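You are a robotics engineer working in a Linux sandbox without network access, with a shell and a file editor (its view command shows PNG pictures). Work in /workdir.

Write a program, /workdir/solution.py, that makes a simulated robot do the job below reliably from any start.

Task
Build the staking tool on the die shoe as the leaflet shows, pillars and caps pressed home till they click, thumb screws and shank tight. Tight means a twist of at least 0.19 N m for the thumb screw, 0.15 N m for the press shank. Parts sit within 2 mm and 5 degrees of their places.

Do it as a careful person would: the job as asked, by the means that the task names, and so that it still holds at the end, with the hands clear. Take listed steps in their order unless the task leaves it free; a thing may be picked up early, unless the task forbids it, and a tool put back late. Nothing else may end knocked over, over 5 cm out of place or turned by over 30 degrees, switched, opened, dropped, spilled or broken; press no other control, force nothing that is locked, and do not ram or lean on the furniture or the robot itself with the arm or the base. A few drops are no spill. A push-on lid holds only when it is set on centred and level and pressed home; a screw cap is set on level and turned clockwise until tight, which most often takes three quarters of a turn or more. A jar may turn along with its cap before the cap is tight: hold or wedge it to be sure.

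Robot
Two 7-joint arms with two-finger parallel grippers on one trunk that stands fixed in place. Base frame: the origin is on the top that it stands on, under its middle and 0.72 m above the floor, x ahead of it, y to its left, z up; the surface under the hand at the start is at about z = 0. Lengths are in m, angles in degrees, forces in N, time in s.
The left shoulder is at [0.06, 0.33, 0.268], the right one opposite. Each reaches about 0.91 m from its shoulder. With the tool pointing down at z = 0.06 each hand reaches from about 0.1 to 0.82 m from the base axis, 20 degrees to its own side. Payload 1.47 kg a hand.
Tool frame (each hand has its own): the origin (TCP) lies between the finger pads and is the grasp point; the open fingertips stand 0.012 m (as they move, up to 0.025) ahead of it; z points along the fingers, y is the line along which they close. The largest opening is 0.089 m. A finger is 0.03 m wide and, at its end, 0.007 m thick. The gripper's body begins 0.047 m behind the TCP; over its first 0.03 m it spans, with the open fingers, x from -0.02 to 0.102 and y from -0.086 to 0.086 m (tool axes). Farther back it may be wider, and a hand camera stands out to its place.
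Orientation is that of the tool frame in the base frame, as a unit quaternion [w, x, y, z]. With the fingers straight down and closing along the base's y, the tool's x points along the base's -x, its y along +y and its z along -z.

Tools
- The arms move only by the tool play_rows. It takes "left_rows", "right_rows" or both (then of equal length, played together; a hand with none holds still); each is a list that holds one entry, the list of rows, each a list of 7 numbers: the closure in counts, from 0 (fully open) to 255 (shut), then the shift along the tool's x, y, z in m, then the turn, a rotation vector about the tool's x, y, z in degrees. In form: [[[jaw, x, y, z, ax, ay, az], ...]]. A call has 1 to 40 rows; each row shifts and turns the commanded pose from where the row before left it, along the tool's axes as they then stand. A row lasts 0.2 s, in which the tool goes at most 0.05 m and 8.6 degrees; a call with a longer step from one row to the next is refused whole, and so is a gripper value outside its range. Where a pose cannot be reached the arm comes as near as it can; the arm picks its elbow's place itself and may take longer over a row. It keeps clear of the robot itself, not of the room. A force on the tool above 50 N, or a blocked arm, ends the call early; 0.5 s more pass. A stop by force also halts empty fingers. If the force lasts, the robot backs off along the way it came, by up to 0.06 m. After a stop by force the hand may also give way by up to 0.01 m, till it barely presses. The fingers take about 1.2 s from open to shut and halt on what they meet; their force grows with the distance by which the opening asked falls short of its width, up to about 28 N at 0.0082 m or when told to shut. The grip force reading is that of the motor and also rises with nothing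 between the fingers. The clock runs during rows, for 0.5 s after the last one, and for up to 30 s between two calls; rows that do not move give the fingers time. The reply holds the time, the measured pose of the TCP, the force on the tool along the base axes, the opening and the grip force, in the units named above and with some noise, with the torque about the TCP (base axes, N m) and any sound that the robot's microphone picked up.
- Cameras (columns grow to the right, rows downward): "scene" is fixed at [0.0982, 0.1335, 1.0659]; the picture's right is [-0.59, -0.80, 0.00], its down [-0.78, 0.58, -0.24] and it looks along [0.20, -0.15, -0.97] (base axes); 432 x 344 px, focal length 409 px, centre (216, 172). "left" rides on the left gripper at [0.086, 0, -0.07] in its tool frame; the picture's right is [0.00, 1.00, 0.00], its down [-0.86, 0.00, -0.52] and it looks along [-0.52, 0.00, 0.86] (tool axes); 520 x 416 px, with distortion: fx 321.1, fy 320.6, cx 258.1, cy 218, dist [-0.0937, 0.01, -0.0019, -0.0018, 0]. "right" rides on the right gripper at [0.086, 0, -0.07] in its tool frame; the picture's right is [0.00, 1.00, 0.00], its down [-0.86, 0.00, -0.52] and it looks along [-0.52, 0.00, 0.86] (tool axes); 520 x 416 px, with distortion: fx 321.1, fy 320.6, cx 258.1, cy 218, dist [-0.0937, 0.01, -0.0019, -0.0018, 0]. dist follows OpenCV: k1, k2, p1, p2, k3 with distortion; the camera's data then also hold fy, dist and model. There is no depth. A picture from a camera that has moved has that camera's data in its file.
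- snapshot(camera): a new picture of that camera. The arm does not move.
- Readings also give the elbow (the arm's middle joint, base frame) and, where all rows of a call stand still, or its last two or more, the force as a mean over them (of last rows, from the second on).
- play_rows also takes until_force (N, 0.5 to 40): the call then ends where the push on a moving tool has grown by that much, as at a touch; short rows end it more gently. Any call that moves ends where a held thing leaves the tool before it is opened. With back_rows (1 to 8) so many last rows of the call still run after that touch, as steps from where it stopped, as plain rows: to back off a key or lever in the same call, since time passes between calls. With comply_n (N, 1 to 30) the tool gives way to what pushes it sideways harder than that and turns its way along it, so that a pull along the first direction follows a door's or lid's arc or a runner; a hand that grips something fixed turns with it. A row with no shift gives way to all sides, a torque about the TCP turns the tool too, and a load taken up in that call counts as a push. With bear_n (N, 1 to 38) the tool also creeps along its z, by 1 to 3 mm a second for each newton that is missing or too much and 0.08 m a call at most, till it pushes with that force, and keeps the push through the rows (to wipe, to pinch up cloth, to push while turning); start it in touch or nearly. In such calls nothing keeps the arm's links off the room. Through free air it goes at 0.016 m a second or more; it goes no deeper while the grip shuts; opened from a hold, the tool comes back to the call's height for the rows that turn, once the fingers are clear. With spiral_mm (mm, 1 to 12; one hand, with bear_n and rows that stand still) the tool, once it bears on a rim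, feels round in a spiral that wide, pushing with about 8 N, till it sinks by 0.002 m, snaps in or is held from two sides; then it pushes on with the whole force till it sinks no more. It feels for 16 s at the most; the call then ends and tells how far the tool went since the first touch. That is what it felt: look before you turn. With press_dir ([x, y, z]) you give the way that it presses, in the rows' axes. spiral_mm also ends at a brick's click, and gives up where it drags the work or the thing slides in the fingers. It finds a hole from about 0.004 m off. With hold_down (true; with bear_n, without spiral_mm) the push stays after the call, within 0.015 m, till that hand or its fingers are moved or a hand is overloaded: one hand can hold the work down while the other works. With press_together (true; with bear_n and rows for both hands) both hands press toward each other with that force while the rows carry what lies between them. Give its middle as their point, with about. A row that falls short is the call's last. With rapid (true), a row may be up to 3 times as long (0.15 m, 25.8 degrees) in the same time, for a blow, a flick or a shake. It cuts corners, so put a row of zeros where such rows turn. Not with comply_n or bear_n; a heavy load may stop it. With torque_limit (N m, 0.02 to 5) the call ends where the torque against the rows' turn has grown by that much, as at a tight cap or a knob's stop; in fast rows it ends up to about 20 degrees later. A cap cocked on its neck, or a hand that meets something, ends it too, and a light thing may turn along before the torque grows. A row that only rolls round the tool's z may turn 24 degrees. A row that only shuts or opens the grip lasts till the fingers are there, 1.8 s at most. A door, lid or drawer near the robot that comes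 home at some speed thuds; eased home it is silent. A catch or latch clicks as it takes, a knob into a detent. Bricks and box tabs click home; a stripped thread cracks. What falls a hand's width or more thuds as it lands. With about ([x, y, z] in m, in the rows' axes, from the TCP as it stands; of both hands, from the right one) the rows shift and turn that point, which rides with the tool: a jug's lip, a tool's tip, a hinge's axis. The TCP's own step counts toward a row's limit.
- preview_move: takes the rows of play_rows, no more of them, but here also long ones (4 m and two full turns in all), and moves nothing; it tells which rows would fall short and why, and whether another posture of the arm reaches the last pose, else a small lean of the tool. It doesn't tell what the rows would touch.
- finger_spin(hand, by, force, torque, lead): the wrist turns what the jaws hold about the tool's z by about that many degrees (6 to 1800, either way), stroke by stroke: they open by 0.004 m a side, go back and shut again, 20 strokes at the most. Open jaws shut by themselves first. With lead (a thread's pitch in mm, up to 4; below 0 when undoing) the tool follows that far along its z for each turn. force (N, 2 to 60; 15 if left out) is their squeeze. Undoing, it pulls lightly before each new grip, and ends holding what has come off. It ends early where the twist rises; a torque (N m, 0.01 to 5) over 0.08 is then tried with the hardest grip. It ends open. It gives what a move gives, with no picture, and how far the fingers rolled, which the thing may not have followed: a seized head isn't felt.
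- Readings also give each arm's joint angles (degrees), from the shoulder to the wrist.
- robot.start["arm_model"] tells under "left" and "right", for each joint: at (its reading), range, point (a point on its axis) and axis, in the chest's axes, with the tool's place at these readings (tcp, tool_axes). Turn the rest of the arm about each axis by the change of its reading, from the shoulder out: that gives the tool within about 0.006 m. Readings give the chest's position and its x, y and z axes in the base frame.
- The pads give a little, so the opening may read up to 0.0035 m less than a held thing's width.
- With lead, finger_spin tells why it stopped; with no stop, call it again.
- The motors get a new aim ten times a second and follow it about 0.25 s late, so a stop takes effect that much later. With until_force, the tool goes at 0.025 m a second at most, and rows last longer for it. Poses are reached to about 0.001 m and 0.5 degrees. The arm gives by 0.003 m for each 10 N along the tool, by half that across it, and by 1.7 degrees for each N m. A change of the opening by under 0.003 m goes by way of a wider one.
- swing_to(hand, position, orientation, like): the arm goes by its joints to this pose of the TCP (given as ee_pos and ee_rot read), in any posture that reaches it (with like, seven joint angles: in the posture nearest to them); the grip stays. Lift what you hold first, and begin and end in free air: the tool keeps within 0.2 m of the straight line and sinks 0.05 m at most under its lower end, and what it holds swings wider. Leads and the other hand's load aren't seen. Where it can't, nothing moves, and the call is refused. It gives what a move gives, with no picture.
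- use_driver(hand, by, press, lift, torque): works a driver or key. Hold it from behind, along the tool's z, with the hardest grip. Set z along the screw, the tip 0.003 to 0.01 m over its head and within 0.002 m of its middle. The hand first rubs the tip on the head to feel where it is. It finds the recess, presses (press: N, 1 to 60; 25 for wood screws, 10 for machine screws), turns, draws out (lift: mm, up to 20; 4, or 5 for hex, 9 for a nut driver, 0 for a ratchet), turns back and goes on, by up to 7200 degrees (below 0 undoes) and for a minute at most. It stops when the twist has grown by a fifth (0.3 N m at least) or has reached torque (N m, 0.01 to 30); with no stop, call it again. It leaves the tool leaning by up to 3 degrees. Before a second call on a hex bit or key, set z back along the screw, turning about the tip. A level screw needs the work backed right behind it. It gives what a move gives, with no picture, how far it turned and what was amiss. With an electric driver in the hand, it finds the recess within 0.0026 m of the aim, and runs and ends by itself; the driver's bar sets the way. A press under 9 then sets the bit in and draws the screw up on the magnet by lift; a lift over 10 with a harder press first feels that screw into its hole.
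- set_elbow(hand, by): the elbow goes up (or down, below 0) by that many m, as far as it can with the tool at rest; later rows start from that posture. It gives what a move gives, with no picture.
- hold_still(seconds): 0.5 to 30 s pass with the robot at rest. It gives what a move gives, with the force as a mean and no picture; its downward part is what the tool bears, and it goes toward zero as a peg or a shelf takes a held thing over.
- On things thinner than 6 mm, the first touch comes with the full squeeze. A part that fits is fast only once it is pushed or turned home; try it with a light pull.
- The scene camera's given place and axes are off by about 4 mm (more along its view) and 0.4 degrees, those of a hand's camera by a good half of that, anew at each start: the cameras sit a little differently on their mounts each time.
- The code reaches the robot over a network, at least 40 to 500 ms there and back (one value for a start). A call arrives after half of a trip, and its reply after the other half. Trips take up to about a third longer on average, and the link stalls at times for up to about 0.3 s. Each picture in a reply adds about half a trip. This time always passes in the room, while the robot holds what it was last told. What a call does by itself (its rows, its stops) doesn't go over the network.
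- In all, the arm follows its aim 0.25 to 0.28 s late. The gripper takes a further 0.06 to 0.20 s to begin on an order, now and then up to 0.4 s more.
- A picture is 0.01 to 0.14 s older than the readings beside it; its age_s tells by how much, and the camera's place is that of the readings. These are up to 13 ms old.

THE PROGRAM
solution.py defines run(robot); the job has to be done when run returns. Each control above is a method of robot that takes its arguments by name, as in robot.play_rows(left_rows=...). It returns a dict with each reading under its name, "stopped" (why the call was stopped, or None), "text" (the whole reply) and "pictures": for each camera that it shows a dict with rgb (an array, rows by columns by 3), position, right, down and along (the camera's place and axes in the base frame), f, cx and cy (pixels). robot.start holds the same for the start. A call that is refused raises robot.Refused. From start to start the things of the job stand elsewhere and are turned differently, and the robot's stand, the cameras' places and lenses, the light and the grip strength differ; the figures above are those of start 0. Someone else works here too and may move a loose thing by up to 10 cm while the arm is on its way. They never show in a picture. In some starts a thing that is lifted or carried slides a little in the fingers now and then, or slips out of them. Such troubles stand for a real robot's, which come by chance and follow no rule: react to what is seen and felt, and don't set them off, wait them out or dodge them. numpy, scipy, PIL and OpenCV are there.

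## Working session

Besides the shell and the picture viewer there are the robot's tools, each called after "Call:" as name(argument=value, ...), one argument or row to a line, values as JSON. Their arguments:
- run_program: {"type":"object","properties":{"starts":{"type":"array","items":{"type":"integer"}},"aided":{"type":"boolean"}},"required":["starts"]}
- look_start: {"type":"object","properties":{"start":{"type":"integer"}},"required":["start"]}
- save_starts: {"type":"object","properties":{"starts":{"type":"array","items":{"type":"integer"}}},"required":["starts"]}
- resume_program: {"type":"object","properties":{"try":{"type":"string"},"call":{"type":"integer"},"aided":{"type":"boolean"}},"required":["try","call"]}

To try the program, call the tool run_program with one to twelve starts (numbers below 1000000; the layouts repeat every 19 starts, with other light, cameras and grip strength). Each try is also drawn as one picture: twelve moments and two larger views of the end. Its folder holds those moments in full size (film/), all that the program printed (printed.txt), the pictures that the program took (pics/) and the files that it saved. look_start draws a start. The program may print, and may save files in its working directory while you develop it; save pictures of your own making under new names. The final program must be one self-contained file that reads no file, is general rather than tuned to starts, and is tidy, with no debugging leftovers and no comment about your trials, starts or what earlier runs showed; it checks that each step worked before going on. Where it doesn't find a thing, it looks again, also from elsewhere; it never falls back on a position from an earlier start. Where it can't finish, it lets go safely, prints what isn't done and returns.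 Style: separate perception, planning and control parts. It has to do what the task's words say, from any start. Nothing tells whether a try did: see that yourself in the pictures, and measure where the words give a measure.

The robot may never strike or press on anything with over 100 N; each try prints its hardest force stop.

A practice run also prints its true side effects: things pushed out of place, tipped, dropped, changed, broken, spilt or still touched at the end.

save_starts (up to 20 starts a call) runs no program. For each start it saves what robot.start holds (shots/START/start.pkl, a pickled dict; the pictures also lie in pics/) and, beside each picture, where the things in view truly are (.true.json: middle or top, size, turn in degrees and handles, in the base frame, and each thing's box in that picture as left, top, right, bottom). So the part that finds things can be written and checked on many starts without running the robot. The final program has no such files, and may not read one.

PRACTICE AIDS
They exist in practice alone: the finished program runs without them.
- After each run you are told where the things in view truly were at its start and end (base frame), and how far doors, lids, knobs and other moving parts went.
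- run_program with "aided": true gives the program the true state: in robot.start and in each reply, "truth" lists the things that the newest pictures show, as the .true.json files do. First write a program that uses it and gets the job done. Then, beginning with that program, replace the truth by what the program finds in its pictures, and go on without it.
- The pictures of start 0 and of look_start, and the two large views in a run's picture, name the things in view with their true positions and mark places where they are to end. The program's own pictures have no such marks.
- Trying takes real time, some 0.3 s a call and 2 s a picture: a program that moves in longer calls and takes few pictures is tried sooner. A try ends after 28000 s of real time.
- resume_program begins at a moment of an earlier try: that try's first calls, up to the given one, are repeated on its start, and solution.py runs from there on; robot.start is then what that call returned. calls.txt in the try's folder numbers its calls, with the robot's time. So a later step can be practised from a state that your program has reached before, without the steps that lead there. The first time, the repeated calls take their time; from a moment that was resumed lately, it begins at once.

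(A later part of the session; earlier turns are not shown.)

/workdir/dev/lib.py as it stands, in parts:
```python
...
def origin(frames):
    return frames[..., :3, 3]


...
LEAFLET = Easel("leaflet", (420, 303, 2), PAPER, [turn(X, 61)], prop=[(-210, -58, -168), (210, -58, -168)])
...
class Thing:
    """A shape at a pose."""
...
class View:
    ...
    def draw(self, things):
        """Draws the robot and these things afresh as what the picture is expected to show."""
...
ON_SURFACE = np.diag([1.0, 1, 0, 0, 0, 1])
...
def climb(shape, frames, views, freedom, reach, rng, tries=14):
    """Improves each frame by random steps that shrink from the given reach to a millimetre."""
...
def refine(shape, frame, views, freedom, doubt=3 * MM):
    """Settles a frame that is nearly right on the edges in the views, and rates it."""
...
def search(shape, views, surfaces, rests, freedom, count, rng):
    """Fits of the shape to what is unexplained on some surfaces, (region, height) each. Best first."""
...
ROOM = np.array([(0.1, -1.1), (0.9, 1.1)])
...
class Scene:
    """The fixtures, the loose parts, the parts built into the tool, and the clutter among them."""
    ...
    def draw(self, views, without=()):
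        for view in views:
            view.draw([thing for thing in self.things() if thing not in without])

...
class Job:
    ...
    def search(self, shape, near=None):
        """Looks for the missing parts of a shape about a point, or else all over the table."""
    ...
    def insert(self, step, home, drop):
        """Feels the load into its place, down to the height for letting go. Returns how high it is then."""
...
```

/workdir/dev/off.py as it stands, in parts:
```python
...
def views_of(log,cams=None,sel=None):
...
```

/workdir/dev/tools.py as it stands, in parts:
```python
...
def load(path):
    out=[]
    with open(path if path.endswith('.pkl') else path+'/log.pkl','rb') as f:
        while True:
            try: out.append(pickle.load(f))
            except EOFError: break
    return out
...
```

```bash
cd /workdir; for s in 0 1 5; do cat runs/012_start$s/out.txt | cut -c1-500; ls -la runs/012_start$s/.link; done; ps aux | head -30
```

```text
[20 32s c9]     find_fixtures leaflet[605  24 133] t61 y-96.2 rack[372 204  10] t0 y-90.2 shoe[322 -49  10] t0 y89.8
[79 134s c37]     take_stock 24 views: plate[ 281 -351    8] t0 plate[ 431 -345    6] t0
[79 134s c42]     calibrate leaflet[605  24 133] t61 rack[368 201  10] t0 shoe[318 -50  10] t0[array([ 0.9,  2.9,  1.8, -0.1,  0.2, -0.2, -0.2,  0.1, -0.6]), array([-1.7,  1.8, -0.3, -0.1,  0.1, -0.1,  0.2, -0.1, -0.1])]
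[79 134s c84]     take_stock 24 views: plate[ 280 -349    8] t0 plate[ 429 -344    6] t0 spring[192 -13  24] t0 spring[ 299 -457   24] t0 block[424  -8   8] t0 screw[253 117  20] t0 screw[460 128  20] t0 post[ 416 -142   29] t0 post[490 263  29] t0 cap[ 184 -161    8] t0 cap[  68 -194    8] t0 pillar[538 116   8] t90 pillar[423 285  50] t0 shank[198 -68  28] t0 punch[460  55   4] t86 punch[210 368   4] t86 pin[295 334  15] t0
total 656
drwxr-xr-x 2 agent agent 4096 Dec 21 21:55 .
drwxr-xr-x 4 agent agent 4096 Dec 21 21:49 ..
-rw-r--r-- 1 agent agent 5343 Jan  1  1970 answer0
-rw-r--r-- 1 agent agent 3921 Jan  1  1970 answer1
-rw-r--r-- 1 agent agent 2372 Jan  1  1970 answer10
-rw-r--r-- 1 agent agent 3785 Jan  1  1970 answer11
-rw-r--r-- 1 agent agent 2372 Jan  1  1970 answer12
-rw-r--r-- 1 agent agent 3795 Jan  1  1970 answer13
-rw-r--r-- 1 agent agent 3819 Jan  1  1970 answer14
-rw-r--r-- 1 agent agent 3821 Jan  1  1970 answer15
-rw-r--r-- 1 agent agent 3805 Jan  1  1970 answer16
-rw-r--r-- 1 agent agent 3815 Jan  1  1970 answer17
-rw-r--r-- 1 agent agent 2374 Jan  1  1970 answer18
-rw-r--r-- 1 agent agent 3807 Jan  1  1970 answer19
-rw-r--r-- 1 agent agent 3819 Jan  1  1970 answer2
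-rw-r--r-- 1 agent agent 2374 Jan  1  1970 answer20
-rw-r--r-- 1 agent agent 3829 Jan  1  1970 answer21
-rw-r--r-- 1 agent agent 3821 Jan  1  1970 answer22
-rw-r--r-- 1 agent agent 2374 Jan  1  1970 answer23
-rw-r--r-- 1 agent agent 3821 Jan  1  1970 answer24
-rw-r--r-- 1 agent agent 2374 Jan  1  1970 answer25
-rw-r--r-- 1 agent agent 3809 Jan  1  1970 answer26
-rw-r--r-- 1 agent agent 2374 Jan  1  1970 answer27
-rw-r--r-- 1 agent agent 3813 Jan  1  1970 answer28
-rw-r--r-- 1 agent agent 2374 Jan  1  1970 answer29
-rw-r--r-- 1 agent agent 3803 Jan  1  1970 answer3
-rw-r--r-- 1 agent agent 3803 Jan  1  1970 answer30
-rw-r--r-- 1 agent agent 2374 Jan  1  1970 answer31
-rw-r--r-- 1 agent agent 3813 Jan  1  1970 answer32
-rw-r--r-- 1 agent agent 2374 Jan  1  1970 answer33
-rw-r--r-- 1 agent agent 3805 Jan  1  1970 answer34
-rw-r--r-- 1 agent agent 3817 Jan  1  1970 answer35
-rw-r--r-- 1 agent agent 2374 Jan  1  1970 answer36
-rw-r--r-- 1 agent agent 3825 Jan  1  1970 answer37
-rw-r--r-- 1 agent agent 2374 Jan  1  1970 answer38
-rw-r--r-- 1 agent agent 3825 Jan  1  1970 answer39
-rw-r--r-- 1 agent agent 3813 Jan  1  1970 answer4
-rw-r--r-- 1 agent agent 2374 Jan  1  1970 answer40
-rw-r--r-- 1 agent agent 3799 Jan  1  1970 answer41
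-rw-r--r-- 1 agent agent 2374 Jan  1  1970 answer42
-rw-r--r-- 1 agent agent 3803 Jan  1  1970 answer43
-rw-r--r-- 1 agent agent 2374 Jan  1  1970 answer44
-rw-r--r-- 1 agent agent 3815 Jan  1  1970 answer45
-rw-r--r-- 1 agent agent 2374 Jan  1  1970 answer46
-rw-r--r-- 1 agent agent 3805 Jan  1  1970 answer47
-rw-r--r-- 1 agent agent 3809 Jan  1  1970 answer48
-rw-r--r-- 1 agent agent 3819 Jan  1  1970 answer49
-rw-r--r-- 1 agent agent 3811 Jan  1  1970 answer5
-rw-r--r-- 1 agent agent 3829 Jan  1  1970 answer50
-rw-r--r-- 1 agent agent 3819 Jan  1  1970 answer51
-rw-r--r-- 1 agent agent 3819 Jan  1  1970 answer52
-rw-r--r-- 1 agent agent 2377 Jan  1  1970 answer53
-rw-r--r-- 1 agent agent 3822 Jan  1  1970 answer54
-rw-r--r-- 1 agent agent 2376 Jan  1  1970 answer55
-rw-r--r-- 1 agent agent 3817 Jan  1  1970 answer56
-rw-r--r-- 1 agent agent 2372 Jan  1  1970 answer57
-rw-r--r-- 1 agent agent 3825 Jan  1  1970 answer58
-rw-r--r-- 1 agent agent 2371 Jan  1  1970 answer59
-rw-r--r-- 1 agent agent 3817 Jan  1  1970 answer6
-rw-r--r-- 1 agent agent 3820 Jan  1  1970 answer60
-rw-r--r-- 1 agent agent 2372 Jan  1  1970 answer61
-rw-r--r-- 1 agent agent 3805 Jan  1  1970 answer62
-rw-r--r-- 1 agent agent 2375 Jan  1  1970 answer63
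-rw-r--r-- 1 agent agent 3826 Jan  1  1970 answer64
-rw-r--r-- 1 agent agent 3842 Jan  1  1970 answer65
-rw-r--r-- 1 agent agent 2386 Jan  1  1970 answer66
-rw-r--r-- 1 agent agent 3816 Jan  1  1970 answer67
-rw-r--r-- 1 agent agent 2375 Jan  1  1970 answer68
-rw-r--r-- 1 agent agent 3820 Jan  1  1970 answer69
-rw-r--r-- 1 agent agent 3823 Jan  1  1970 answer7
-rw-r--r-- 1 agent agent 2380 Jan  1  1970 answer70
-rw-r--r-- 1 agent agent 3815 Jan  1  1970 answer71
-rw-r--r-- 1 agent agent 3829 Jan  1  1970 answer72
-rw-r--r-- 1 agent agent 3843 Jan  1  1970 answer73
-rw-r--r-- 1 agent agent 2375 Jan  1  1970 answer74
-rw-r--r-- 1 agent agent 3798 Jan  1  1970 answer75
-rw-r--r-- 1 agent agent 2373 Jan  1  1970 answer76
-rw-r--r-- 1 agent agent 3804 Jan  1  1970 answer77
-rw-r--r-- 1 agent agent 3808 Jan  1  1970 answer78
-rw-r--r-- 1 agent agent 2374 Jan  1  1970 answer79
-rw-r--r-- 1 agent agent 2377 Jan  1  1970 answer8
-rw-r--r-- 1 agent agent 3804 Jan  1  1970 answer9
-rw-r--r-- 1 agent agent  272 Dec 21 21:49 call1
-rw-r--r-- 1 agent agent   63 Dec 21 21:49 call10
-rw-r--r-- 1 agent agent  387 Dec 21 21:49 call11
-rw-r--r-- 1 agent agent   63 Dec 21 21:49 call12
-rw-r--r-- 1 agent agent  387 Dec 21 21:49 call13
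-rw-r--r-- 1 agent agent  336 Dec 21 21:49 call14
-rw-r--r-- 1 agent agent  389 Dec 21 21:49 call15
-rw-r--r-- 1 agent agent  390 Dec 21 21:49 call16
-rw-r--r-- 1 agent agent  390 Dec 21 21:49 call17
-rw-r--r-- 1 agent agent   64 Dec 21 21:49 call18
-rw-r--r-- 1 agent agent  361 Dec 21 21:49 call19
-rw-r--r-- 1 agent agent  391 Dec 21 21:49 call2
-rw-r--r-- 1 agent agent   64 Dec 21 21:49 call20
-rw-r--r-- 1 agent agent  385 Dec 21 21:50 call21
-rw-r--r-- 1 agent agent  391 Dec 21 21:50 call22
-rw-r--r-- 1 agent agent   64 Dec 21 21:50 call23
-rw-r--r-- 1 agent agent  392 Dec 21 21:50 call24
-rw-r--r-- 1 agent agent   64 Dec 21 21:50 call25
-rw-r--r-- 1 agent agent  358 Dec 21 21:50 call26
-rw-r--r-- 1 agent agent   64 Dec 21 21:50 call27
-rw-r--r-- 1 agent agent  371 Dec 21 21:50 call28
-rw-r--r-- 1 agent agent   64 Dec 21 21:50 call29
-rw-r--r-- 1 agent agent  391 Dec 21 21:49 call3
-rw-r--r-- 1 agent agent  368 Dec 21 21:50 call30
-rw-r--r-- 1 agent agent   64 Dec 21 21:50 call31
-rw-r--r-- 1 agent agent  372 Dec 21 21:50 call32
-rw-r--r-- 1 agent agent   64 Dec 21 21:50 call33
-rw-r--r-- 1 agent agent  386 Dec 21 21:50 call34
-rw-r--r-- 1 agent agent  391 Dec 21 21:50 call35
-rw-r--r-- 1 agent agent   64 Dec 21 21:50 call36
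-rw-r--r-- 1 agent agent  389 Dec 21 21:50 call37
-rw-r--r-- 1 agent agent   64 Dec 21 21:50 call38
-rw-r--r-- 1 agent agent  391 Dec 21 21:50 call39
-rw-r--r-- 1 agent agent  334 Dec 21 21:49 call4
-rw-r--r-- 1 agent agent   64 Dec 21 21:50 call40
-rw-r--r-- 1 agent agent  380 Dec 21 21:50 call41
-rw-r--r-- 1 agent agent   64 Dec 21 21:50 call42
-rw-r--r-- 1 agent agent  375 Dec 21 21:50 call43
-rw-r--r-- 1 agent agent   64 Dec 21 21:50 call44
-rw-r--r-- 1 agent agent  346 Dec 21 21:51 call45
-rw-r--r-- 1 agent agent   64 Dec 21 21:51 call46
-rw-r--r-- 1 agent agent  398 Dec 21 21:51 call47
-rw-r--r-- 1 agent agent  393 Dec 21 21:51 call48
-rw-r--r-- 1 agent agent  337 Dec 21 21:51 call49
-rw-r--r-- 1 agent agent  387 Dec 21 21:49 call5
-rw-r--r-- 1 agent agent  389 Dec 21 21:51 call50
-rw-r--r-- 1 agent agent  391 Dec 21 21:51 call51
-rw-r--r-- 1 agent agent  341 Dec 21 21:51 call52
-rw-r--r-- 1 agent agent   63 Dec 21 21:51 call53
-rw-r--r-- 1 agent agent  391 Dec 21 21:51 call54
-rw-r--r-- 1 agent agent   63 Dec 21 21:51 call55
-rw-r--r-- 1 agent agent  388 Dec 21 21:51 call56
-rw-r--r-- 1 agent agent   63 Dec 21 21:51 call57
-rw-r--r-- 1 agent agent  387 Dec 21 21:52 call58
-rw-r--r-- 1 agent agent   63 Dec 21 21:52 call59
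-rw-r--r-- 1 agent agent  383 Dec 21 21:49 call6
-rw-r--r-- 1 agent agent  364 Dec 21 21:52 call60
-rw-r--r-- 1 agent agent   63 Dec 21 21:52 call61
-rw-r--r-- 1 agent agent  370 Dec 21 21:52 call62
-rw-r--r-- 1 agent agent   63 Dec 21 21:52 call63
-rw-r--r-- 1 agent agent  387 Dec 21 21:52 call64
-rw-r--r-- 1 agent agent  388 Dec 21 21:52 call65
-rw-r--r-- 1 agent agent   63 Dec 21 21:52 call66
-rw-r--r-- 1 agent agent  392 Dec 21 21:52 call67
-rw-r--r-- 1 agent agent   63 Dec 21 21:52 call68
-rw-r--r-- 1 agent agent  356 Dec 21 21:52 call69
-rw-r--r-- 1 agent agent  355 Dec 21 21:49 call7
-rw-r--r-- 1 agent agent   63 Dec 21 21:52 call70
-rw-r--r-- 1 agent agent  382 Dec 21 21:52 call71
-rw-r--r-- 1 agent agent  384 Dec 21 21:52 call72
-rw-r--r-- 1 agent agent  357 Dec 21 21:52 call73
-rw-r--r-- 1 agent agent   63 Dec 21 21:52 call74
-rw-r--r-- 1 agent agent  395 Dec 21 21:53 call75
-rw-r--r-- 1 agent agent   63 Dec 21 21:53 call76
-rw-r--r-- 1 agent agent  392 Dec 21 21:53 call77
-rw-r--r-- 1 agent agent  372 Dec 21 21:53 call78
-rw-r--r-- 1 agent agent   63 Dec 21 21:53 call79
-rw-r--r-- 1 agent agent   63 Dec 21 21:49 call8
-rw-r--r-- 1 agent agent  387 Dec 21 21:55 call80
-rw-r--r-- 1 agent agent  358 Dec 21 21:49 call9
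-rw-r--r-- 1 agent agent    5 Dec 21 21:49 pid
-rw-r--r-- 1 agent agent    0 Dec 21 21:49 up
[20 29s c9]     find_fixtures leaflet[556  -9 133] t61 y-90.4 leaflet[569 164 133] t61 y-92.9 rack[366 452  10] t0 y-89.9 shoe[317 202  10] t0 y90.4
[79 133s c49]     take_stock 24 views: plate[380  36   8] t0 plate[ 504 -199    6] t0
[79 133s c54]     calibrate leaflet[556  -9 133] t61 leaflet[569 164 133] t61 rack[367 450  10] t0 shoe[317 200  10] t0[array([ 0.5,  0.5,  0.1,  0.1,  0.1,  0.1, -0.1, -0.2, -0.8]), array([-0.8,  1.5, -5.6,  0. ,  0.1,  0.1,  0.1,  0.2,  0.3])]
[79 133s c97]     take_stock 24 views: plate[379  35   8] t0 plate[ 504 -200    6] t0 spring[303  34  24] t0 spring[173  -8  24] t0 block[406 -64   8] t0 screw[376 253  20] t0 screw[429 234  20] t0 post[204 448  29] t0 post[557 561  29] t0 cap[214  71   8] t0 cap[154 186   8] t0 pillar[422 535  50] t0 pillar[422 485  50] t0 shank[489 397  13] t90 punch[200 208   4] t86 punch[451 149   4] t86 pin[239 376  15] t0
total 656
drwxr-xr-x 2 agent agent 4096 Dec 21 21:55 .
drwxr-xr-x 4 agent agent 4096 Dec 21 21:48 ..
-rw-r--r-- 1 agent agent 5325 Jan  1  1970 answer0
-rw-r--r-- 1 agent agent 3891 Jan  1  1970 answer1
-rw-r--r-- 1 agent agent 3815 Jan  1  1970 answer10
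-rw-r--r-- 1 agent agent 2370 Jan  1  1970 answer11
-rw-r--r-- 1 agent agent 3805 Jan  1  1970 answer12
-rw-r--r-- 1 agent agent 3807 Jan  1  1970 answer13
-rw-r--r-- 1 agent agent 3789 Jan  1  1970 answer14
-rw-r--r-- 1 agent agent 3795 Jan  1  1970 answer15
-rw-r--r-- 1 agent agent 3809 Jan  1  1970 answer16
-rw-r--r-- 1 agent agent 3809 Jan  1  1970 answer17
-rw-r--r-- 1 agent agent 2372 Jan  1  1970 answer18
-rw-r--r-- 1 agent agent 3793 Jan  1  1970 answer19
-rw-r--r-- 1 agent agent 3771 Jan  1  1970 answer2
-rw-r--r-- 1 agent agent 2372 Jan  1  1970 answer20
-rw-r--r-- 1 agent agent 3797 Jan  1  1970 answer21
-rw-r--r-- 1 agent agent 3809 Jan  1  1970 answer22
-rw-r--r-- 1 agent agent 2372 Jan  1  1970 answer23
-rw-r--r-- 1 agent agent 3797 Jan  1  1970 answer24
-rw-r--r-- 1 agent agent 2372 Jan  1  1970 answer25
-rw-r--r-- 1 agent agent 3801 Jan  1  1970 answer26
-rw-r--r-- 1 agent agent 2372 Jan  1  1970 answer27
-rw-r--r-- 1 agent agent 3783 Jan  1  1970 answer28
-rw-r--r-- 1 agent agent 2372 Jan  1  1970 answer29
-rw-r--r-- 1 agent agent 3799 Jan  1  1970 answer3
-rw-r--r-- 1 agent agent 3791 Jan  1  1970 answer30
-rw-r--r-- 1 agent agent 2372 Jan  1  1970 answer31
-rw-r--r-- 1 agent agent 3789 Jan  1  1970 answer32
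-rw-r--r-- 1 agent agent 2372 Jan  1  1970 answer33
-rw-r--r-- 1 agent agent 3803 Jan  1  1970 answer34
-rw-r--r-- 1 agent agent 3797 Jan  1  1970 answer35
-rw-r--r-- 1 agent agent 2372 Jan  1  1970 answer36
-rw-r--r-- 1 agent agent 3805 Jan  1  1970 answer37
-rw-r--r-- 1 agent agent 2372 Jan  1  1970 answer38
-rw-r--r-- 1 agent agent 3801 Jan  1  1970 answer39
-rw-r--r-- 1 agent agent 3801 Jan  1  1970 answer4
-rw-r--r-- 1 agent agent 2372 Jan  1  1970 answer40
-rw-r--r-- 1 agent agent 3807 Jan  1  1970 answer41
-rw-r--r-- 1 agent agent 2372 Jan  1  1970 answer42
-rw-r--r-- 1 agent agent 3789 Jan  1  1970 answer43
-rw-r--r-- 1 agent agent 2372 Jan  1  1970 answer44
-rw-r--r-- 1 agent agent 3799 Jan  1  1970 answer45
-rw-r--r-- 1 agent agent 2372 Jan  1  1970 answer46
-rw-r--r-- 1 agent agent 3815 Jan  1  1970 answer47
-rw-r--r-- 1 agent agent 3807 Jan  1  1970 answer48
-rw-r--r-- 1 agent agent 3809 Jan  1  1970 answer49
-rw-r--r-- 1 agent agent 3915 Jan  1  1970 answer5
-rw-r--r-- 1 agent agent 3795 Jan  1  1970 answer50
-rw-r--r-- 1 agent agent 3797 Jan  1  1970 answer51
-rw-r--r-- 1 agent agent 3795 Jan  1  1970 answer52
-rw-r--r-- 1 agent agent 2370 Jan  1  1970 answer53
-rw-r--r-- 1 agent agent 3795 Jan  1  1970 answer54
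-rw-r--r-- 1 agent agent 2370 Jan  1  1970 answer55
-rw-r--r-- 1 agent agent 3791 Jan  1  1970 answer56
-rw-r--r-- 1 agent agent 2370 Jan  1  1970 answer57
-rw-r--r-- 1 agent agent 3791 Jan  1  1970 answer58
-rw-r--r-- 1 agent agent 2370 Jan  1  1970 answer59
-rw-r--r-- 1 agent agent 3807 Jan  1  1970 answer6
-rw-r--r-- 1 agent agent 3789 Jan  1  1970 answer60
-rw-r--r-- 1 agent agent 2370 Jan  1  1970 answer61
-rw-r--r-- 1 agent agent 3775 Jan  1  1970 answer62
-rw-r--r-- 1 agent agent 2370 Jan  1  1970 answer63
-rw-r--r-- 1 agent agent 3797 Jan  1  1970 answer64
-rw-r--r-- 1 agent agent 3809 Jan  1  1970 answer65
-rw-r--r-- 1 agent agent 2370 Jan  1  1970 answer66
-rw-r--r-- 1 agent agent 3809 Jan  1  1970 answer67
-rw-r--r-- 1 agent agent 2370 Jan  1  1970 answer68
-rw-r--r-- 1 agent agent 3779 Jan  1  1970 answer69
-rw-r--r-- 1 agent agent 2370 Jan  1  1970 answer7
-rw-r--r-- 1 agent agent 2370 Jan  1  1970 answer70
-rw-r--r-- 1 agent agent 3787 Jan  1  1970 answer71
-rw-r--r-- 1 agent agent 3785 Jan  1  1970 answer72
-rw-r--r-- 1 agent agent 3795 Jan  1  1970 answer73
-rw-r--r-- 1 agent agent 2370 Jan  1  1970 answer74
-rw-r--r-- 1 agent agent 3771 Jan  1  1970 answer75
-rw-r--r-- 1 agent agent 2370 Jan  1  1970 answer76
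-rw-r--r-- 1 agent agent 3785 Jan  1  1970 answer77
-rw-r--r-- 1 agent agent 3793 Jan  1  1970 answer78
-rw-r--r-- 1 agent agent 2370 Jan  1  1970 answer79
-rw-r--r-- 1 agent agent 3793 Jan  1  1970 answer8
-rw-r--r-- 1 agent agent 2370 Jan  1  1970 answer9
-rw-r--r-- 1 agent agent  223 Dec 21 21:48 call1
-rw-r--r-- 1 agent agent  388 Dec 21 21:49 call10
-rw-r--r-- 1 agent agent   63 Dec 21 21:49 call11
-rw-r--r-- 1 agent agent  388 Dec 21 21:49 call12
-rw-r--r-- 1 agent agent  391 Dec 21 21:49 call13
-rw-r--r-- 1 agent agent  318 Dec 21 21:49 call14
-rw-r--r-- 1 agent agent  389 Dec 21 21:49 call15
-rw-r--r-- 1 agent agent  390 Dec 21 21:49 call16
-rw-r--r-- 1 agent agent  389 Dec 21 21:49 call17
-rw-r--r-- 1 agent agent   64 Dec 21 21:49 call18
-rw-r--r-- 1 agent agent  360 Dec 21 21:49 call19
-rw-r--r-- 1 agent agent  388 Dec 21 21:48 call2
-rw-r--r-- 1 agent agent   64 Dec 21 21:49 call20
-rw-r--r-- 1 agent agent  391 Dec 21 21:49 call21
< truncated lines 271-280 >
...1 agent agent  371 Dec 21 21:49 call30
-rw-r--r-- 1 agent agent   64 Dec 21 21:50 call31
-rw-r--r-- 1 agent agent  373 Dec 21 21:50 call32
-rw-r--r-- 1 agent agent   64 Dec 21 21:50 call33
-rw-r--r-- 1 agent agent  388 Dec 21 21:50 call34
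-rw-r--r-- 1 agent agent  389 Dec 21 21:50 call35
-rw-r--r-- 1 agent agent   64 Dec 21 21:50 call36
-rw-r--r-- 1 agent agent  390 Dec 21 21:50 call37
-rw-r--r-- 1 agent agent   64 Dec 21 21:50 call38
-rw-r--r-- 1 agent agent  391 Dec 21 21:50 call39
-rw-r--r-- 1 agent agent  318 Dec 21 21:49 call4
-rw-r--r-- 1 agent agent   64 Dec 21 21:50 call40
-rw-r--r-- 1 agent agent  396 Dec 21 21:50 call41
-rw-r--r-- 1 agent agent   64 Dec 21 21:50 call42
-rw-r--r-- 1 agent agent  372 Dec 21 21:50 call43
-rw-r--r-- 1 agent agent   64 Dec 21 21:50 call44
-rw-r--r-- 1 agent agent  373 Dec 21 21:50 call45
-rw-r--r-- 1 agent agent   64 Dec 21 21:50 call46
-rw-r--r-- 1 agent agent  392 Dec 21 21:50 call47
-rw-r--r-- 1 agent agent  396 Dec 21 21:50 call48
-rw-r--r-- 1 agent agent  319 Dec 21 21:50 call49
-rw-r--r-- 1 agent agent  168 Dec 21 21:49 call5
-rw-r--r-- 1 agent agent  388 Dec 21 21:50 call50
-rw-r--r-- 1 agent agent  386 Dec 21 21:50 call51
-rw-r--r-- 1 agent agent  340 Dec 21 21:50 call52
-rw-r--r-- 1 agent agent   63 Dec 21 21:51 call53
-rw-r--r-- 1 agent agent  390 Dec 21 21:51 call54
-rw-r--r-- 1 agent agent   63 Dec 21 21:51 call55
-rw-r--r-- 1 agent agent  390 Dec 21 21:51 call56
-rw-r--r-- 1 agent agent   63 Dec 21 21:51 call57
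-rw-r--r-- 1 agent agent  393 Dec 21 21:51 call58
-rw-r--r-- 1 agent agent   63 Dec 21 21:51 call59
-rw-r--r-- 1 agent agent  383 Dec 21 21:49 call6
-rw-r--r-- 1 agent agent  389 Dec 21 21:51 call60
-rw-r--r-- 1 agent agent   63 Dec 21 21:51 call61
-rw-r--r-- 1 agent agent  370 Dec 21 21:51 call62
-rw-r--r-- 1 agent agent   63 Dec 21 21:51 call63
-rw-r--r-- 1 agent agent  389 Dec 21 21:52 call64
-rw-r--r-- 1 agent agent  388 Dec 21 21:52 call65
-rw-r--r-- 1 agent agent   63 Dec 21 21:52 call66
-rw-r--r-- 1 agent agent  390 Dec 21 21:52 call67
-rw-r--r-- 1 agent agent   63 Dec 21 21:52 call68
-rw-r--r-- 1 agent agent  356 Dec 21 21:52 call69
-rw-r--r-- 1 agent agent   63 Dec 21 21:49 call7
-rw-r--r-- 1 agent agent   63 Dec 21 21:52 call70
-rw-r--r-- 1 agent agent  389 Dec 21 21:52 call71
-rw-r--r-- 1 agent agent  389 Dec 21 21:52 call72
-rw-r--r-- 1 agent agent  377 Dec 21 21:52 call73
-rw-r--r-- 1 agent agent   63 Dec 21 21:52 call74
-rw-r--r-- 1 agent agent  384 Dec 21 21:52 call75
-rw-r--r-- 1 agent agent   63 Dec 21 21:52 call76
-rw-r--r-- 1 agent agent  393 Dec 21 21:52 call77
-rw-r--r-- 1 agent agent  370 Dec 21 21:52 call78
-rw-r--r-- 1 agent agent   63 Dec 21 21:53 call79
-rw-r--r-- 1 agent agent  386 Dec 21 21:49 call8
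-rw-r--r-- 1 agent agent  391 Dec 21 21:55 call80
-rw-r--r-- 1 agent agent   63 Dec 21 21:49 call9
-rw-r--r-- 1 agent agent    5 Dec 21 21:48 pid
-rw-r--r-- 1 agent agent    0 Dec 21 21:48 up
[19 30s c9]     find_fixtures leaflet[628 167 133] t61 y-64.5 leaflet[588 933 133] t61 y-105.0 rack[316 402  10] t0 y-89.8 shoe[267 155  10] t0 y89.7
[79 130s c38]     take_stock 24 views: plate[139 130   8] t0 plate[ 371 -109    6] t0
[79 130s c44]     calibrate leaflet[628 167 133] t61 leaflet[588 933 133] t61 rack[318 400  10] t0 shoe[268 150  10] t0[array([ 1.8, -3.6,  2. ,  0. ,  0.2, -0.1,  0.1,  0. , -0.3]), array([-1. ,  1.1,  1.7, -0.3, -0. , -0. , -0.1, -0. , -0.1])]
[79 130s c84]     take_stock 24 views: plate[137 129   8] t0 plate[ 368 -108    6] t0 spring[283 -22  24] t0 spring[115 -59  24] t0 block[ 286 -343    8] t0 screw[179 298  20] t0 screw[268 268   9] t72 post[434 359  29] t0 post[193 508  29] t0 cap[345  87   8] t0 cap[ 328 -198    8] t0 pillar[374 435  50] t0 pillar[373 485  50] t0 shank[397 576  28] t0 punch[429 121   4] t86 punch[402  26   4] t86 pin[383  88  15] t0 pin[238 520  15] t0
total 656
drwxr-xr-x 2 agent agent 4096 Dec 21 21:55 .
drwxr-xr-x 4 agent agent 4096 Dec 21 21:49 ..
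-rw-r--r-- 1 agent agent 5321 Jan  1  1970 answer0
-rw-r--r-- 1 agent agent 3899 Jan  1  1970 answer1
-rw-r--r-- 1 agent agent 2379 Jan  1  1970 answer10
-rw-r--r-- 1 agent agent 3806 Jan  1  1970 answer11
-rw-r--r-- 1 agent agent 3826 Jan  1  1970 answer12
-rw-r--r-- 1 agent agent 3808 Jan  1  1970 answer13
-rw-r--r-- 1 agent agent 3818 Jan  1  1970 answer14
-rw-r--r-- 1 agent agent 3804 Jan  1  1970 answer15
-rw-r--r-- 1 agent agent 3800 Jan  1  1970 answer16
-rw-r--r-- 1 agent agent 2381 Jan  1  1970 answer17
-rw-r--r-- 1 agent agent 3800 Jan  1  1970 answer18
-rw-r--r-- 1 agent agent 2381 Jan  1  1970 answer19
-rw-r--r-- 1 agent agent 3808 Jan  1  1970 answer2
-rw-r--r-- 1 agent agent 3824 Jan  1  1970 answer20
-rw-r--r-- 1 agent agent 3836 Jan  1  1970 answer21
-rw-r--r-- 1 agent agent 2381 Jan  1  1970 answer22
-rw-r--r-- 1 agent agent 3812 Jan  1  1970 answer23
-rw-r--r-- 1 agent agent 2381 Jan  1  1970 answer24
-rw-r--r-- 1 agent agent 3798 Jan  1  1970 answer25
-rw-r--r-- 1 agent agent 2381 Jan  1  1970 answer26
-rw-r--r-- 1 agent agent 3796 Jan  1  1970 answer27
-rw-r--r-- 1 agent agent 2381 Jan  1  1970 answer28
-rw-r--r-- 1 agent agent 3802 Jan  1  1970 answer29
-rw-r--r-- 1 agent agent 3826 Jan  1  1970 answer3
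-rw-r--r-- 1 agent agent 2381 Jan  1  1970 answer30
-rw-r--r-- 1 agent agent 3794 Jan  1  1970 answer31
-rw-r--r-- 1 agent agent 2381 Jan  1  1970 answer32
-rw-r--r-- 1 agent agent 3816 Jan  1  1970 answer33
-rw-r--r-- 1 agent agent 3822 Jan  1  1970 answer34
-rw-r--r-- 1 agent agent 2381 Jan  1  1970 answer35
-rw-r--r-- 1 agent agent 3810 Jan  1  1970 answer36
-rw-r--r-- 1 agent agent 2381 Jan  1  1970 answer37
-rw-r--r-- 1 agent agent 3802 Jan  1  1970 answer38
-rw-r--r-- 1 agent agent 2381 Jan  1  1970 answer39
-rw-r--r-- 1 agent agent 3826 Jan  1  1970 answer4
-rw-r--r-- 1 agent agent 3792 Jan  1  1970 answer40
-rw-r--r-- 1 agent agent 2381 Jan  1  1970 answer41
-rw-r--r-- 1 agent agent 3800 Jan  1  1970 answer42
-rw-r--r-- 1 agent agent 2381 Jan  1  1970 answer43
-rw-r--r-- 1 agent agent 3804 Jan  1  1970 answer44
-rw-r--r-- 1 agent agent 3800 Jan  1  1970 answer45
-rw-r--r-- 1 agent agent 2378 Jan  1  1970 answer46
-rw-r--r-- 1 agent agent 3829 Jan  1  1970 answer47
-rw-r--r-- 1 agent agent 3825 Jan  1  1970 answer48
-rw-r--r-- 1 agent agent 3803 Jan  1  1970 answer49
-rw-r--r-- 1 agent agent 3806 Jan  1  1970 answer5
-rw-r--r-- 1 agent agent 3811 Jan  1  1970 answer50
-rw-r--r-- 1 agent agent 3811 Jan  1  1970 answer51
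-rw-r--r-- 1 agent agent 3801 Jan  1  1970 answer52
-rw-r--r-- 1 agent agent 2377 Jan  1  1970 answer53
-rw-r--r-- 1 agent agent 3806 Jan  1  1970 answer54
-rw-r--r-- 1 agent agent 2376 Jan  1  1970 answer55
-rw-r--r-- 1 agent agent 3811 Jan  1  1970 answer56
-rw-r--r-- 1 agent agent 2377 Jan  1  1970 answer57
-rw-r--r-- 1 agent agent 3818 Jan  1  1970 answer58
-rw-r--r-- 1 agent agent 2376 Jan  1  1970 answer59
-rw-r--r-- 1 agent agent 2376 Jan  1  1970 answer6
-rw-r--r-- 1 agent agent 3797 Jan  1  1970 answer60
-rw-r--r-- 1 agent agent 2376 Jan  1  1970 answer61
-rw-r--r-- 1 agent agent 3793 Jan  1  1970 answer62
-rw-r--r-- 1 agent agent 2362 Jan  1  1970 answer63
-rw-r--r-- 1 agent agent 3807 Jan  1  1970 answer64
-rw-r--r-- 1 agent agent 3813 Jan  1  1970 answer65
-rw-r--r-- 1 agent agent 2362 Jan  1  1970 answer66
-rw-r--r-- 1 agent agent 3803 Jan  1  1970 answer67
-rw-r--r-- 1 agent agent 2362 Jan  1  1970 answer68
-rw-r--r-- 1 agent agent 3805 Jan  1  1970 answer69
-rw-r--r-- 1 agent agent 3795 Jan  1  1970 answer7
-rw-r--r-- 1 agent agent 2366 Jan  1  1970 answer70
-rw-r--r-- 1 agent agent 3788 Jan  1  1970 answer71
-rw-r--r-- 1 agent agent 3794 Jan  1  1970 answer72
-rw-r--r-- 1 agent agent 3786 Jan  1  1970 answer73
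-rw-r--r-- 1 agent agent 2362 Jan  1  1970 answer74
-rw-r--r-- 1 agent agent 3797 Jan  1  1970 answer75
-rw-r--r-- 1 agent agent 2377 Jan  1  1970 answer76
-rw-r--r-- 1 agent agent 3802 Jan  1  1970 answer77
-rw-r--r-- 1 agent agent 3806 Jan  1  1970 answer78
-rw-r--r-- 1 agent agent 2377 Jan  1  1970 answer79
-rw-r--r-- 1 agent agent 2376 Jan  1  1970 answer8
-rw-r--r-- 1 agent agent 3811 Jan  1  1970 answer9
-rw-r--r-- 1 agent agent  170 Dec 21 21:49 call1
-rw-r--r-- 1 agent agent   63 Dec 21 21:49 call10
-rw-r--r-- 1 agent agent  387 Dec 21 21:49 call11
-rw-r--r-- 1 agent agent  391 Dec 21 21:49 call12
-rw-r--r-- 1 agent agent  335 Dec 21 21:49 call13
-rw-r--r-- 1 agent agent  392 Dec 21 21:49 call14
-rw-r--r-- 1 agent agent  387 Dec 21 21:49 call15
-rw-r--r-- 1 agent agent  389 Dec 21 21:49 call16
-rw-r--r-- 1 agent agent   64 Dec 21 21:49 call17
-rw-r--r-- 1 agent agent  361 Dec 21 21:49 call18
-rw-r--r-- 1 agent agent   64 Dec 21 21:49 call19
-rw-r--r-- 1 agent agent  393 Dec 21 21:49 call2
-rw-r--r-- 1 agent agent  388 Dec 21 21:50 call20
-rw-r--r-- 1 agent agent  391 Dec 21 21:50 call21
-rw-r--r-- 1 agent agent   64 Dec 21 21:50 call22
-rw-r--r-- 1 agent agent  392 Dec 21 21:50 call23
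-rw-r--r-- 1 agent agent   64 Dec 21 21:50 call24
-rw-r--r-- 1 agent agent  357 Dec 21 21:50 call25
-rw-r--r-- 1 agent agent   64 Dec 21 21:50 call26
-rw-r--r-- 1 agent agent  372 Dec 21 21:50 call27
-rw-r--r-- 1 agent agent   64 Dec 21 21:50 call28
-rw-r--r-- 1 agent agent  373 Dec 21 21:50 call29
-rw-r--r-- 1 agent agent  390 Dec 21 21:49 call3
-rw-r--r-- 1 agent agent   64 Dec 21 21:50 call30
-rw-r--r-- 1 agent agent  374 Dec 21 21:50 call31
-rw-r--r-- 1 agent agent   64 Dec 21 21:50 call32
-rw-r--r-- 1 agent agent  386 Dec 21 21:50 call33
-rw-r--r-- 1 agent agent  389 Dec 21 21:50 call34
-rw-r--r-- 1 agent agent   64 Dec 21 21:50 call35
-rw-r--r-- 1 agent agent  391 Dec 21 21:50 call36
-rw-r--r-- 1 agent agent   64 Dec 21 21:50 call37
-rw-r--r-- 1 agent agent  356 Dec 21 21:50 call38
-rw-r--r-- 1 agent agent   64 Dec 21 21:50 call39
-rw-r--r-- 1 agent agent  334 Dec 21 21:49 call4
-rw-r--r-- 1 agent agent  387 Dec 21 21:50 call40
-rw-r--r-- 1 agent agent   64 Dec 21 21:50 call41
-rw-r--r-- 1 agent agent  392 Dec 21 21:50 call42
-rw-r--r-- 1 agent agent   64 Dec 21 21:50 call43
-rw-r--r-- 1 agent agent  393 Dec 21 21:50 call44
-rw-r--r-- 1 agent agent  373 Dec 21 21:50 call45
-rw-r--r-- 1 agent agent   64 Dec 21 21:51 call46
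-rw-r--r-- 1 agent agent  393 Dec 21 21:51 call47
-rw-r--r-- 1 agent agent  394 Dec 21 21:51 call48
-rw-r--r-- 1 agent agent  333 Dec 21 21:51 call49
-rw-r--r-- 1 agent agent  385 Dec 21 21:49 call5
-rw-r--r-- 1 agent agent  386 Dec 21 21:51 call50
-rw-r--r-- 1 agent agent  385 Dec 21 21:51 call51
-rw-r--r-- 1 agent agent  340 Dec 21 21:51 call52
-rw-r--r-- 1 agent agent   63 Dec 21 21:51 call53
-rw-r--r-- 1 agent agent  391 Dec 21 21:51 call54
-rw-r--r-- 1 agent agent   63 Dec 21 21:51 call55
-rw-r--r-- 1 agent agent  386 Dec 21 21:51 call56
-rw-r--r-- 1 agent agent   63 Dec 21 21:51 call57
-rw-r--r-- 1 agent agent  391 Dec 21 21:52 call58
-rw-r--r-- 1 agent agent   63 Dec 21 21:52 call59
-rw-r--r-- 1 agent agent   63 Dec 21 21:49 call6
-rw-r--r-- 1 agent agent  389 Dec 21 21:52 call60
-rw-r--r-- 1 agent agent   63 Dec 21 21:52 call61
-rw-r--r-- 1 agent agent  367 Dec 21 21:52 call62
-rw-r--r-- 1 agent agent   63 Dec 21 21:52 call63
-rw-r--r-- 1 agent agent  391 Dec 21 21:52 call64
-rw-r--r-- 1 agent agent  388 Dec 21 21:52 call65
-rw-r--r-- 1 agent agent   63 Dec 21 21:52 call66
-rw-r--r-- 1 agent agent  390 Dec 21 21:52 call67
-rw-r--r-- 1 agent agent   63 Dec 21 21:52 call68
-rw-r--r-- 1 agent agent  357 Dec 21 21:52 call69
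-rw-r--r-- 1 agent agent  387 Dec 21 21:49 call7
-rw-r--r-- 1 agent agent   63 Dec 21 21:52 call70
-rw-r--r-- 1 agent agent  385 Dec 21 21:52 call71
-rw-r--r-- 1 agent agent  386 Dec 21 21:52 call72
-rw-r--r-- 1 agent agent  370 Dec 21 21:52 call73
-rw-r--r-- 1 agent agent   63 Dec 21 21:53 call74
-rw-r--r-- 1 agent agent  373 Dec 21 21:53 call75
-rw-r--r-- 1 agent agent   63 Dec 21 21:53 call76
-rw-r--r-- 1 agent agent  395 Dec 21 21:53 call77
-rw-r--r-- 1 agent agent  388 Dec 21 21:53 call78
-rw-r--r-- 1 agent agent   63 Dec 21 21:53 call79
-rw-r--r-- 1 agent agent   63 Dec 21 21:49 call8
-rw-r--r-- 1 agent agent  395 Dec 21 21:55 call80
-rw-r--r-- 1 agent agent  389 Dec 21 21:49 call9
-rw-r--r-- 1 agent agent    5 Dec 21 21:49 pid
-rw-r--r-- 1 agent agent    0 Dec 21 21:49 up
USER       PID %CPU %MEM    VSZ   RSS TTY      STAT START   TIME COMMAND
root         1  0.5  0.3  67560 13528 ?        S<Ll 19:04   0:58 /process_api --firecracker-init --addr 0.0.0.0:2024 --max-ws-buffer-size 32768 --block-local-connections --log-vsock-port 5002 --control-vsock-port 5001 --listen-vsock-port 2024 --tcp-readiness-only --auth-required
root         2  0.0  0.0      0     0 ?        S    19:04   0:00 [kthreadd]
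root         3  0.0  0.0      0     0 ?        S    19:04   0:00 [pool_workqueue_release]
root         4  0.0  0.0      0     0 ?        I<   19:04   0:00 [kworker/R-rcu_gp]
root         5  0.0  0.0      0     0 ?        I<   19:04   0:00 [kworker/R-sync_wq]
root         6  0.0  0.0      0     0 ?        I<   19:04   0:00 [kworker/R-kvfree_rcu_reclaim]
root         7  0.0  0.0      0     0 ?        I<   19:04   0:00 [kworker/R-slub_flushwq]
root         8  0.0  0.0      0     0 ?        I<   19:04   0:00 [kworker/R-netns]
root        10  0.0  0.0      0     0 ?        I<   19:04   0:00 [kworker/0:0H-events_highpri]
root        12  0.0  0.0      0     0 ?        I    19:04   0:00 [kworker/u8:0-events_unbound]
root        13  0.0  0.0      0     0 ?        I<   19:04   0:00 [kworker/R-mm_percpu_wq]
root        14  0.0  0.0      0     0 ?        S    19:04   0:00 [ksoftirqd/0]
root        15  0.0  0.0      0     0 ?        I    19:04   0:01 [rcu_preempt]
root        16  0.0  0.0      0     0 ?        S    19:04   0:00 [rcu_exp_par_gp_kthread_worker/0]
root        17  0.0  0.0      0     0 ?        S    19:04   0:00 [rcu_exp_gp_kthread_worker]
root        18  0.0  0.0      0     0 ?        S    19:04   0:00 [migration/0]
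root        19  0.0  0.0      0     0 ?        I<   19:04   0:00 [kworker/R-vmap_drain]
root        20  0.0  0.0      0     0 ?        I<   19:04   0:00 [kworker/R-vmap_drain_helpers]
root        21  0.0  0.0      0     0 ?        S    19:04   0:00 [cpuhp/0]
root        22  0.0  0.0      0     0 ?        S    19:04   0:00 [cpuhp/1]
root        23  0.0  0.0      0     0 ?        S    19:04   0:00 [migration/1]
root        24  0.0  0.0      0     0 ?        S    19:04   0:00 [ksoftirqd/1]
root        26  0.0  0.0      0     0 ?        I<   19:04   0:00 [kworker/1:0H-kblockd]
root        27  0.0  0.0      0     0 ?        S    19:04   0:00 [kdevtmpfs]
root        28  0.0  0.0      0     0 ?        I<   19:04   0:00 [kworker/R-inet_frag_wq]
root        29  0.0  0.0      0     0 ?        I    19:04   0:00 [rcu_tasks_kthread]
root        30  0.0  0.0      0     0 ?        I    19:04   0:00 [rcu_tasks_rude_kthread]
root        31  0.0  0.0      0     0 ?        I    19:04   0:00 [rcu_tasks_trace_kthread]
root        32  0.0  0.0      0     0 ?        I<   19:04   0:00 [kworker/R-cgroup_pidlist_destroy]
```

```bash
cd /workdir; export OMP_NUM_THREADS=1 OPENBLAS_NUM_THREADS=1; rm -rf runs/012_start*/.link
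cat > tmp/a2.py <<'E'
import sys; sys.path.insert(0,'/workdir/dev')
from off import *
import lib
def show(F): return '%s %.1f'%((origin(F)[:2]*1000).round(),np.degrees(np.arctan2(F[1,0],F[0,0])))
for s in (0,1,2,5,6,17):
    log=load(f'runs/012_start{s}')
    al,c=views_of(log)
    vs=al[:5]
    sc=Scene(); t0=time.time()
    for k in range(2):
        sc.draw(vs)
        LEAFLET.outlined=False
        fs=search(LEAFLET,vs,[(ROOM,0)],LEAFLET.rests,ON_SURFACE,1,sc.rng)
        F=fs[0].frame; out=[show(F),'%.2f'%fs[0].quality]
        LEAFLET.outlined=True
        for r in (0.03,0.015): F=climb(LEAFLET,F[None],vs,ON_SURFACE,r,sc.rng,40)[0]
        f=refine(LEAFLET,F,vs,ON_SURFACE); out+=['| outl',show(f.frame),'%.2f'%f.quality]
        sc.draw(al)
        for o in (False,True):
            LEAFLET.outlined=o; F=fs[0].frame
            for r in (0.03,0.015): F=climb(LEAFLET,F[None],al,ON_SURFACE,r,sc.rng,20)[0]
            out+=['| all',o,show(F)]
        sc.fixtures.append(Thing(LEAFLET,F)); print(s,*out)
E
python tmp/a2.py
```

```text
0 [608. -49.] -90.0 0.78 | outl [608. -50.] -90.4 0.55 | all False [611. -45.] -91.7 | all True [608. -50.] -89.8
0 [611. 728.] -89.2 0.74 | outl [610. 732.] -90.3 0.60 | all False [610. 729.] -89.7 | all True [609. 732.] -90.0
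1 [561. 120.] -92.2 0.81 | outl [560. 121.] -92.5 0.43 | all False [561. 124.] -92.7 | all True [560. 120.] -92.5
1 [603. 938.] -90.3 0.51 | outl [604. 936.] -89.9 0.50 | all False [601. 949.] -90.5 | all True [604. 939.] -89.8
2 [608.  50.] -90.0 0.76 | outl [607.  50.] -89.6 0.55 | all False [607.  53.] -90.1 | all True [606.  50.] -89.6
2 [606. 826.] -88.7 0.73 | outl [605. 830.] -90.0 0.73 | all False [606. 824.] -88.6 | all True [604. 831.] -89.8
5 [573. 161.] -85.4 0.79 | outl [567. 173.] -83.0 -0.03 | all False [566. 159.] -87.2 | all True [559. 150.] -89.7
5 [557. 923.] -88.3 0.74 | outl [556. 924.] -90.2 0.50 | all False [558. 921.] -87.8 | all True [547. 934.] -89.0
6 [609. -12.] -87.2 0.79 | outl [586. -18.] -90.5 0.27 | all False [591.  -9.] -92.6 | all True [588. -13.] -92.1
6 [611. 728.] -91.9 0.78 | outl [606. 730.] -89.8 0.76 | all False [611. 728.] -92.0 | all True [606. 730.] -89.6
17 [571.  69.] -87.8 0.79 | outl [554.  71.] -91.5 0.38 | all False [556.  73.] -91.2 | all True [555.  68.] -91.1
17 [566. 897.] -88.1 0.67 | outl [555. 930.] -90.0 0.66 | all False [556. 928.] -88.3 | all True [554. 889.] -90.2
```

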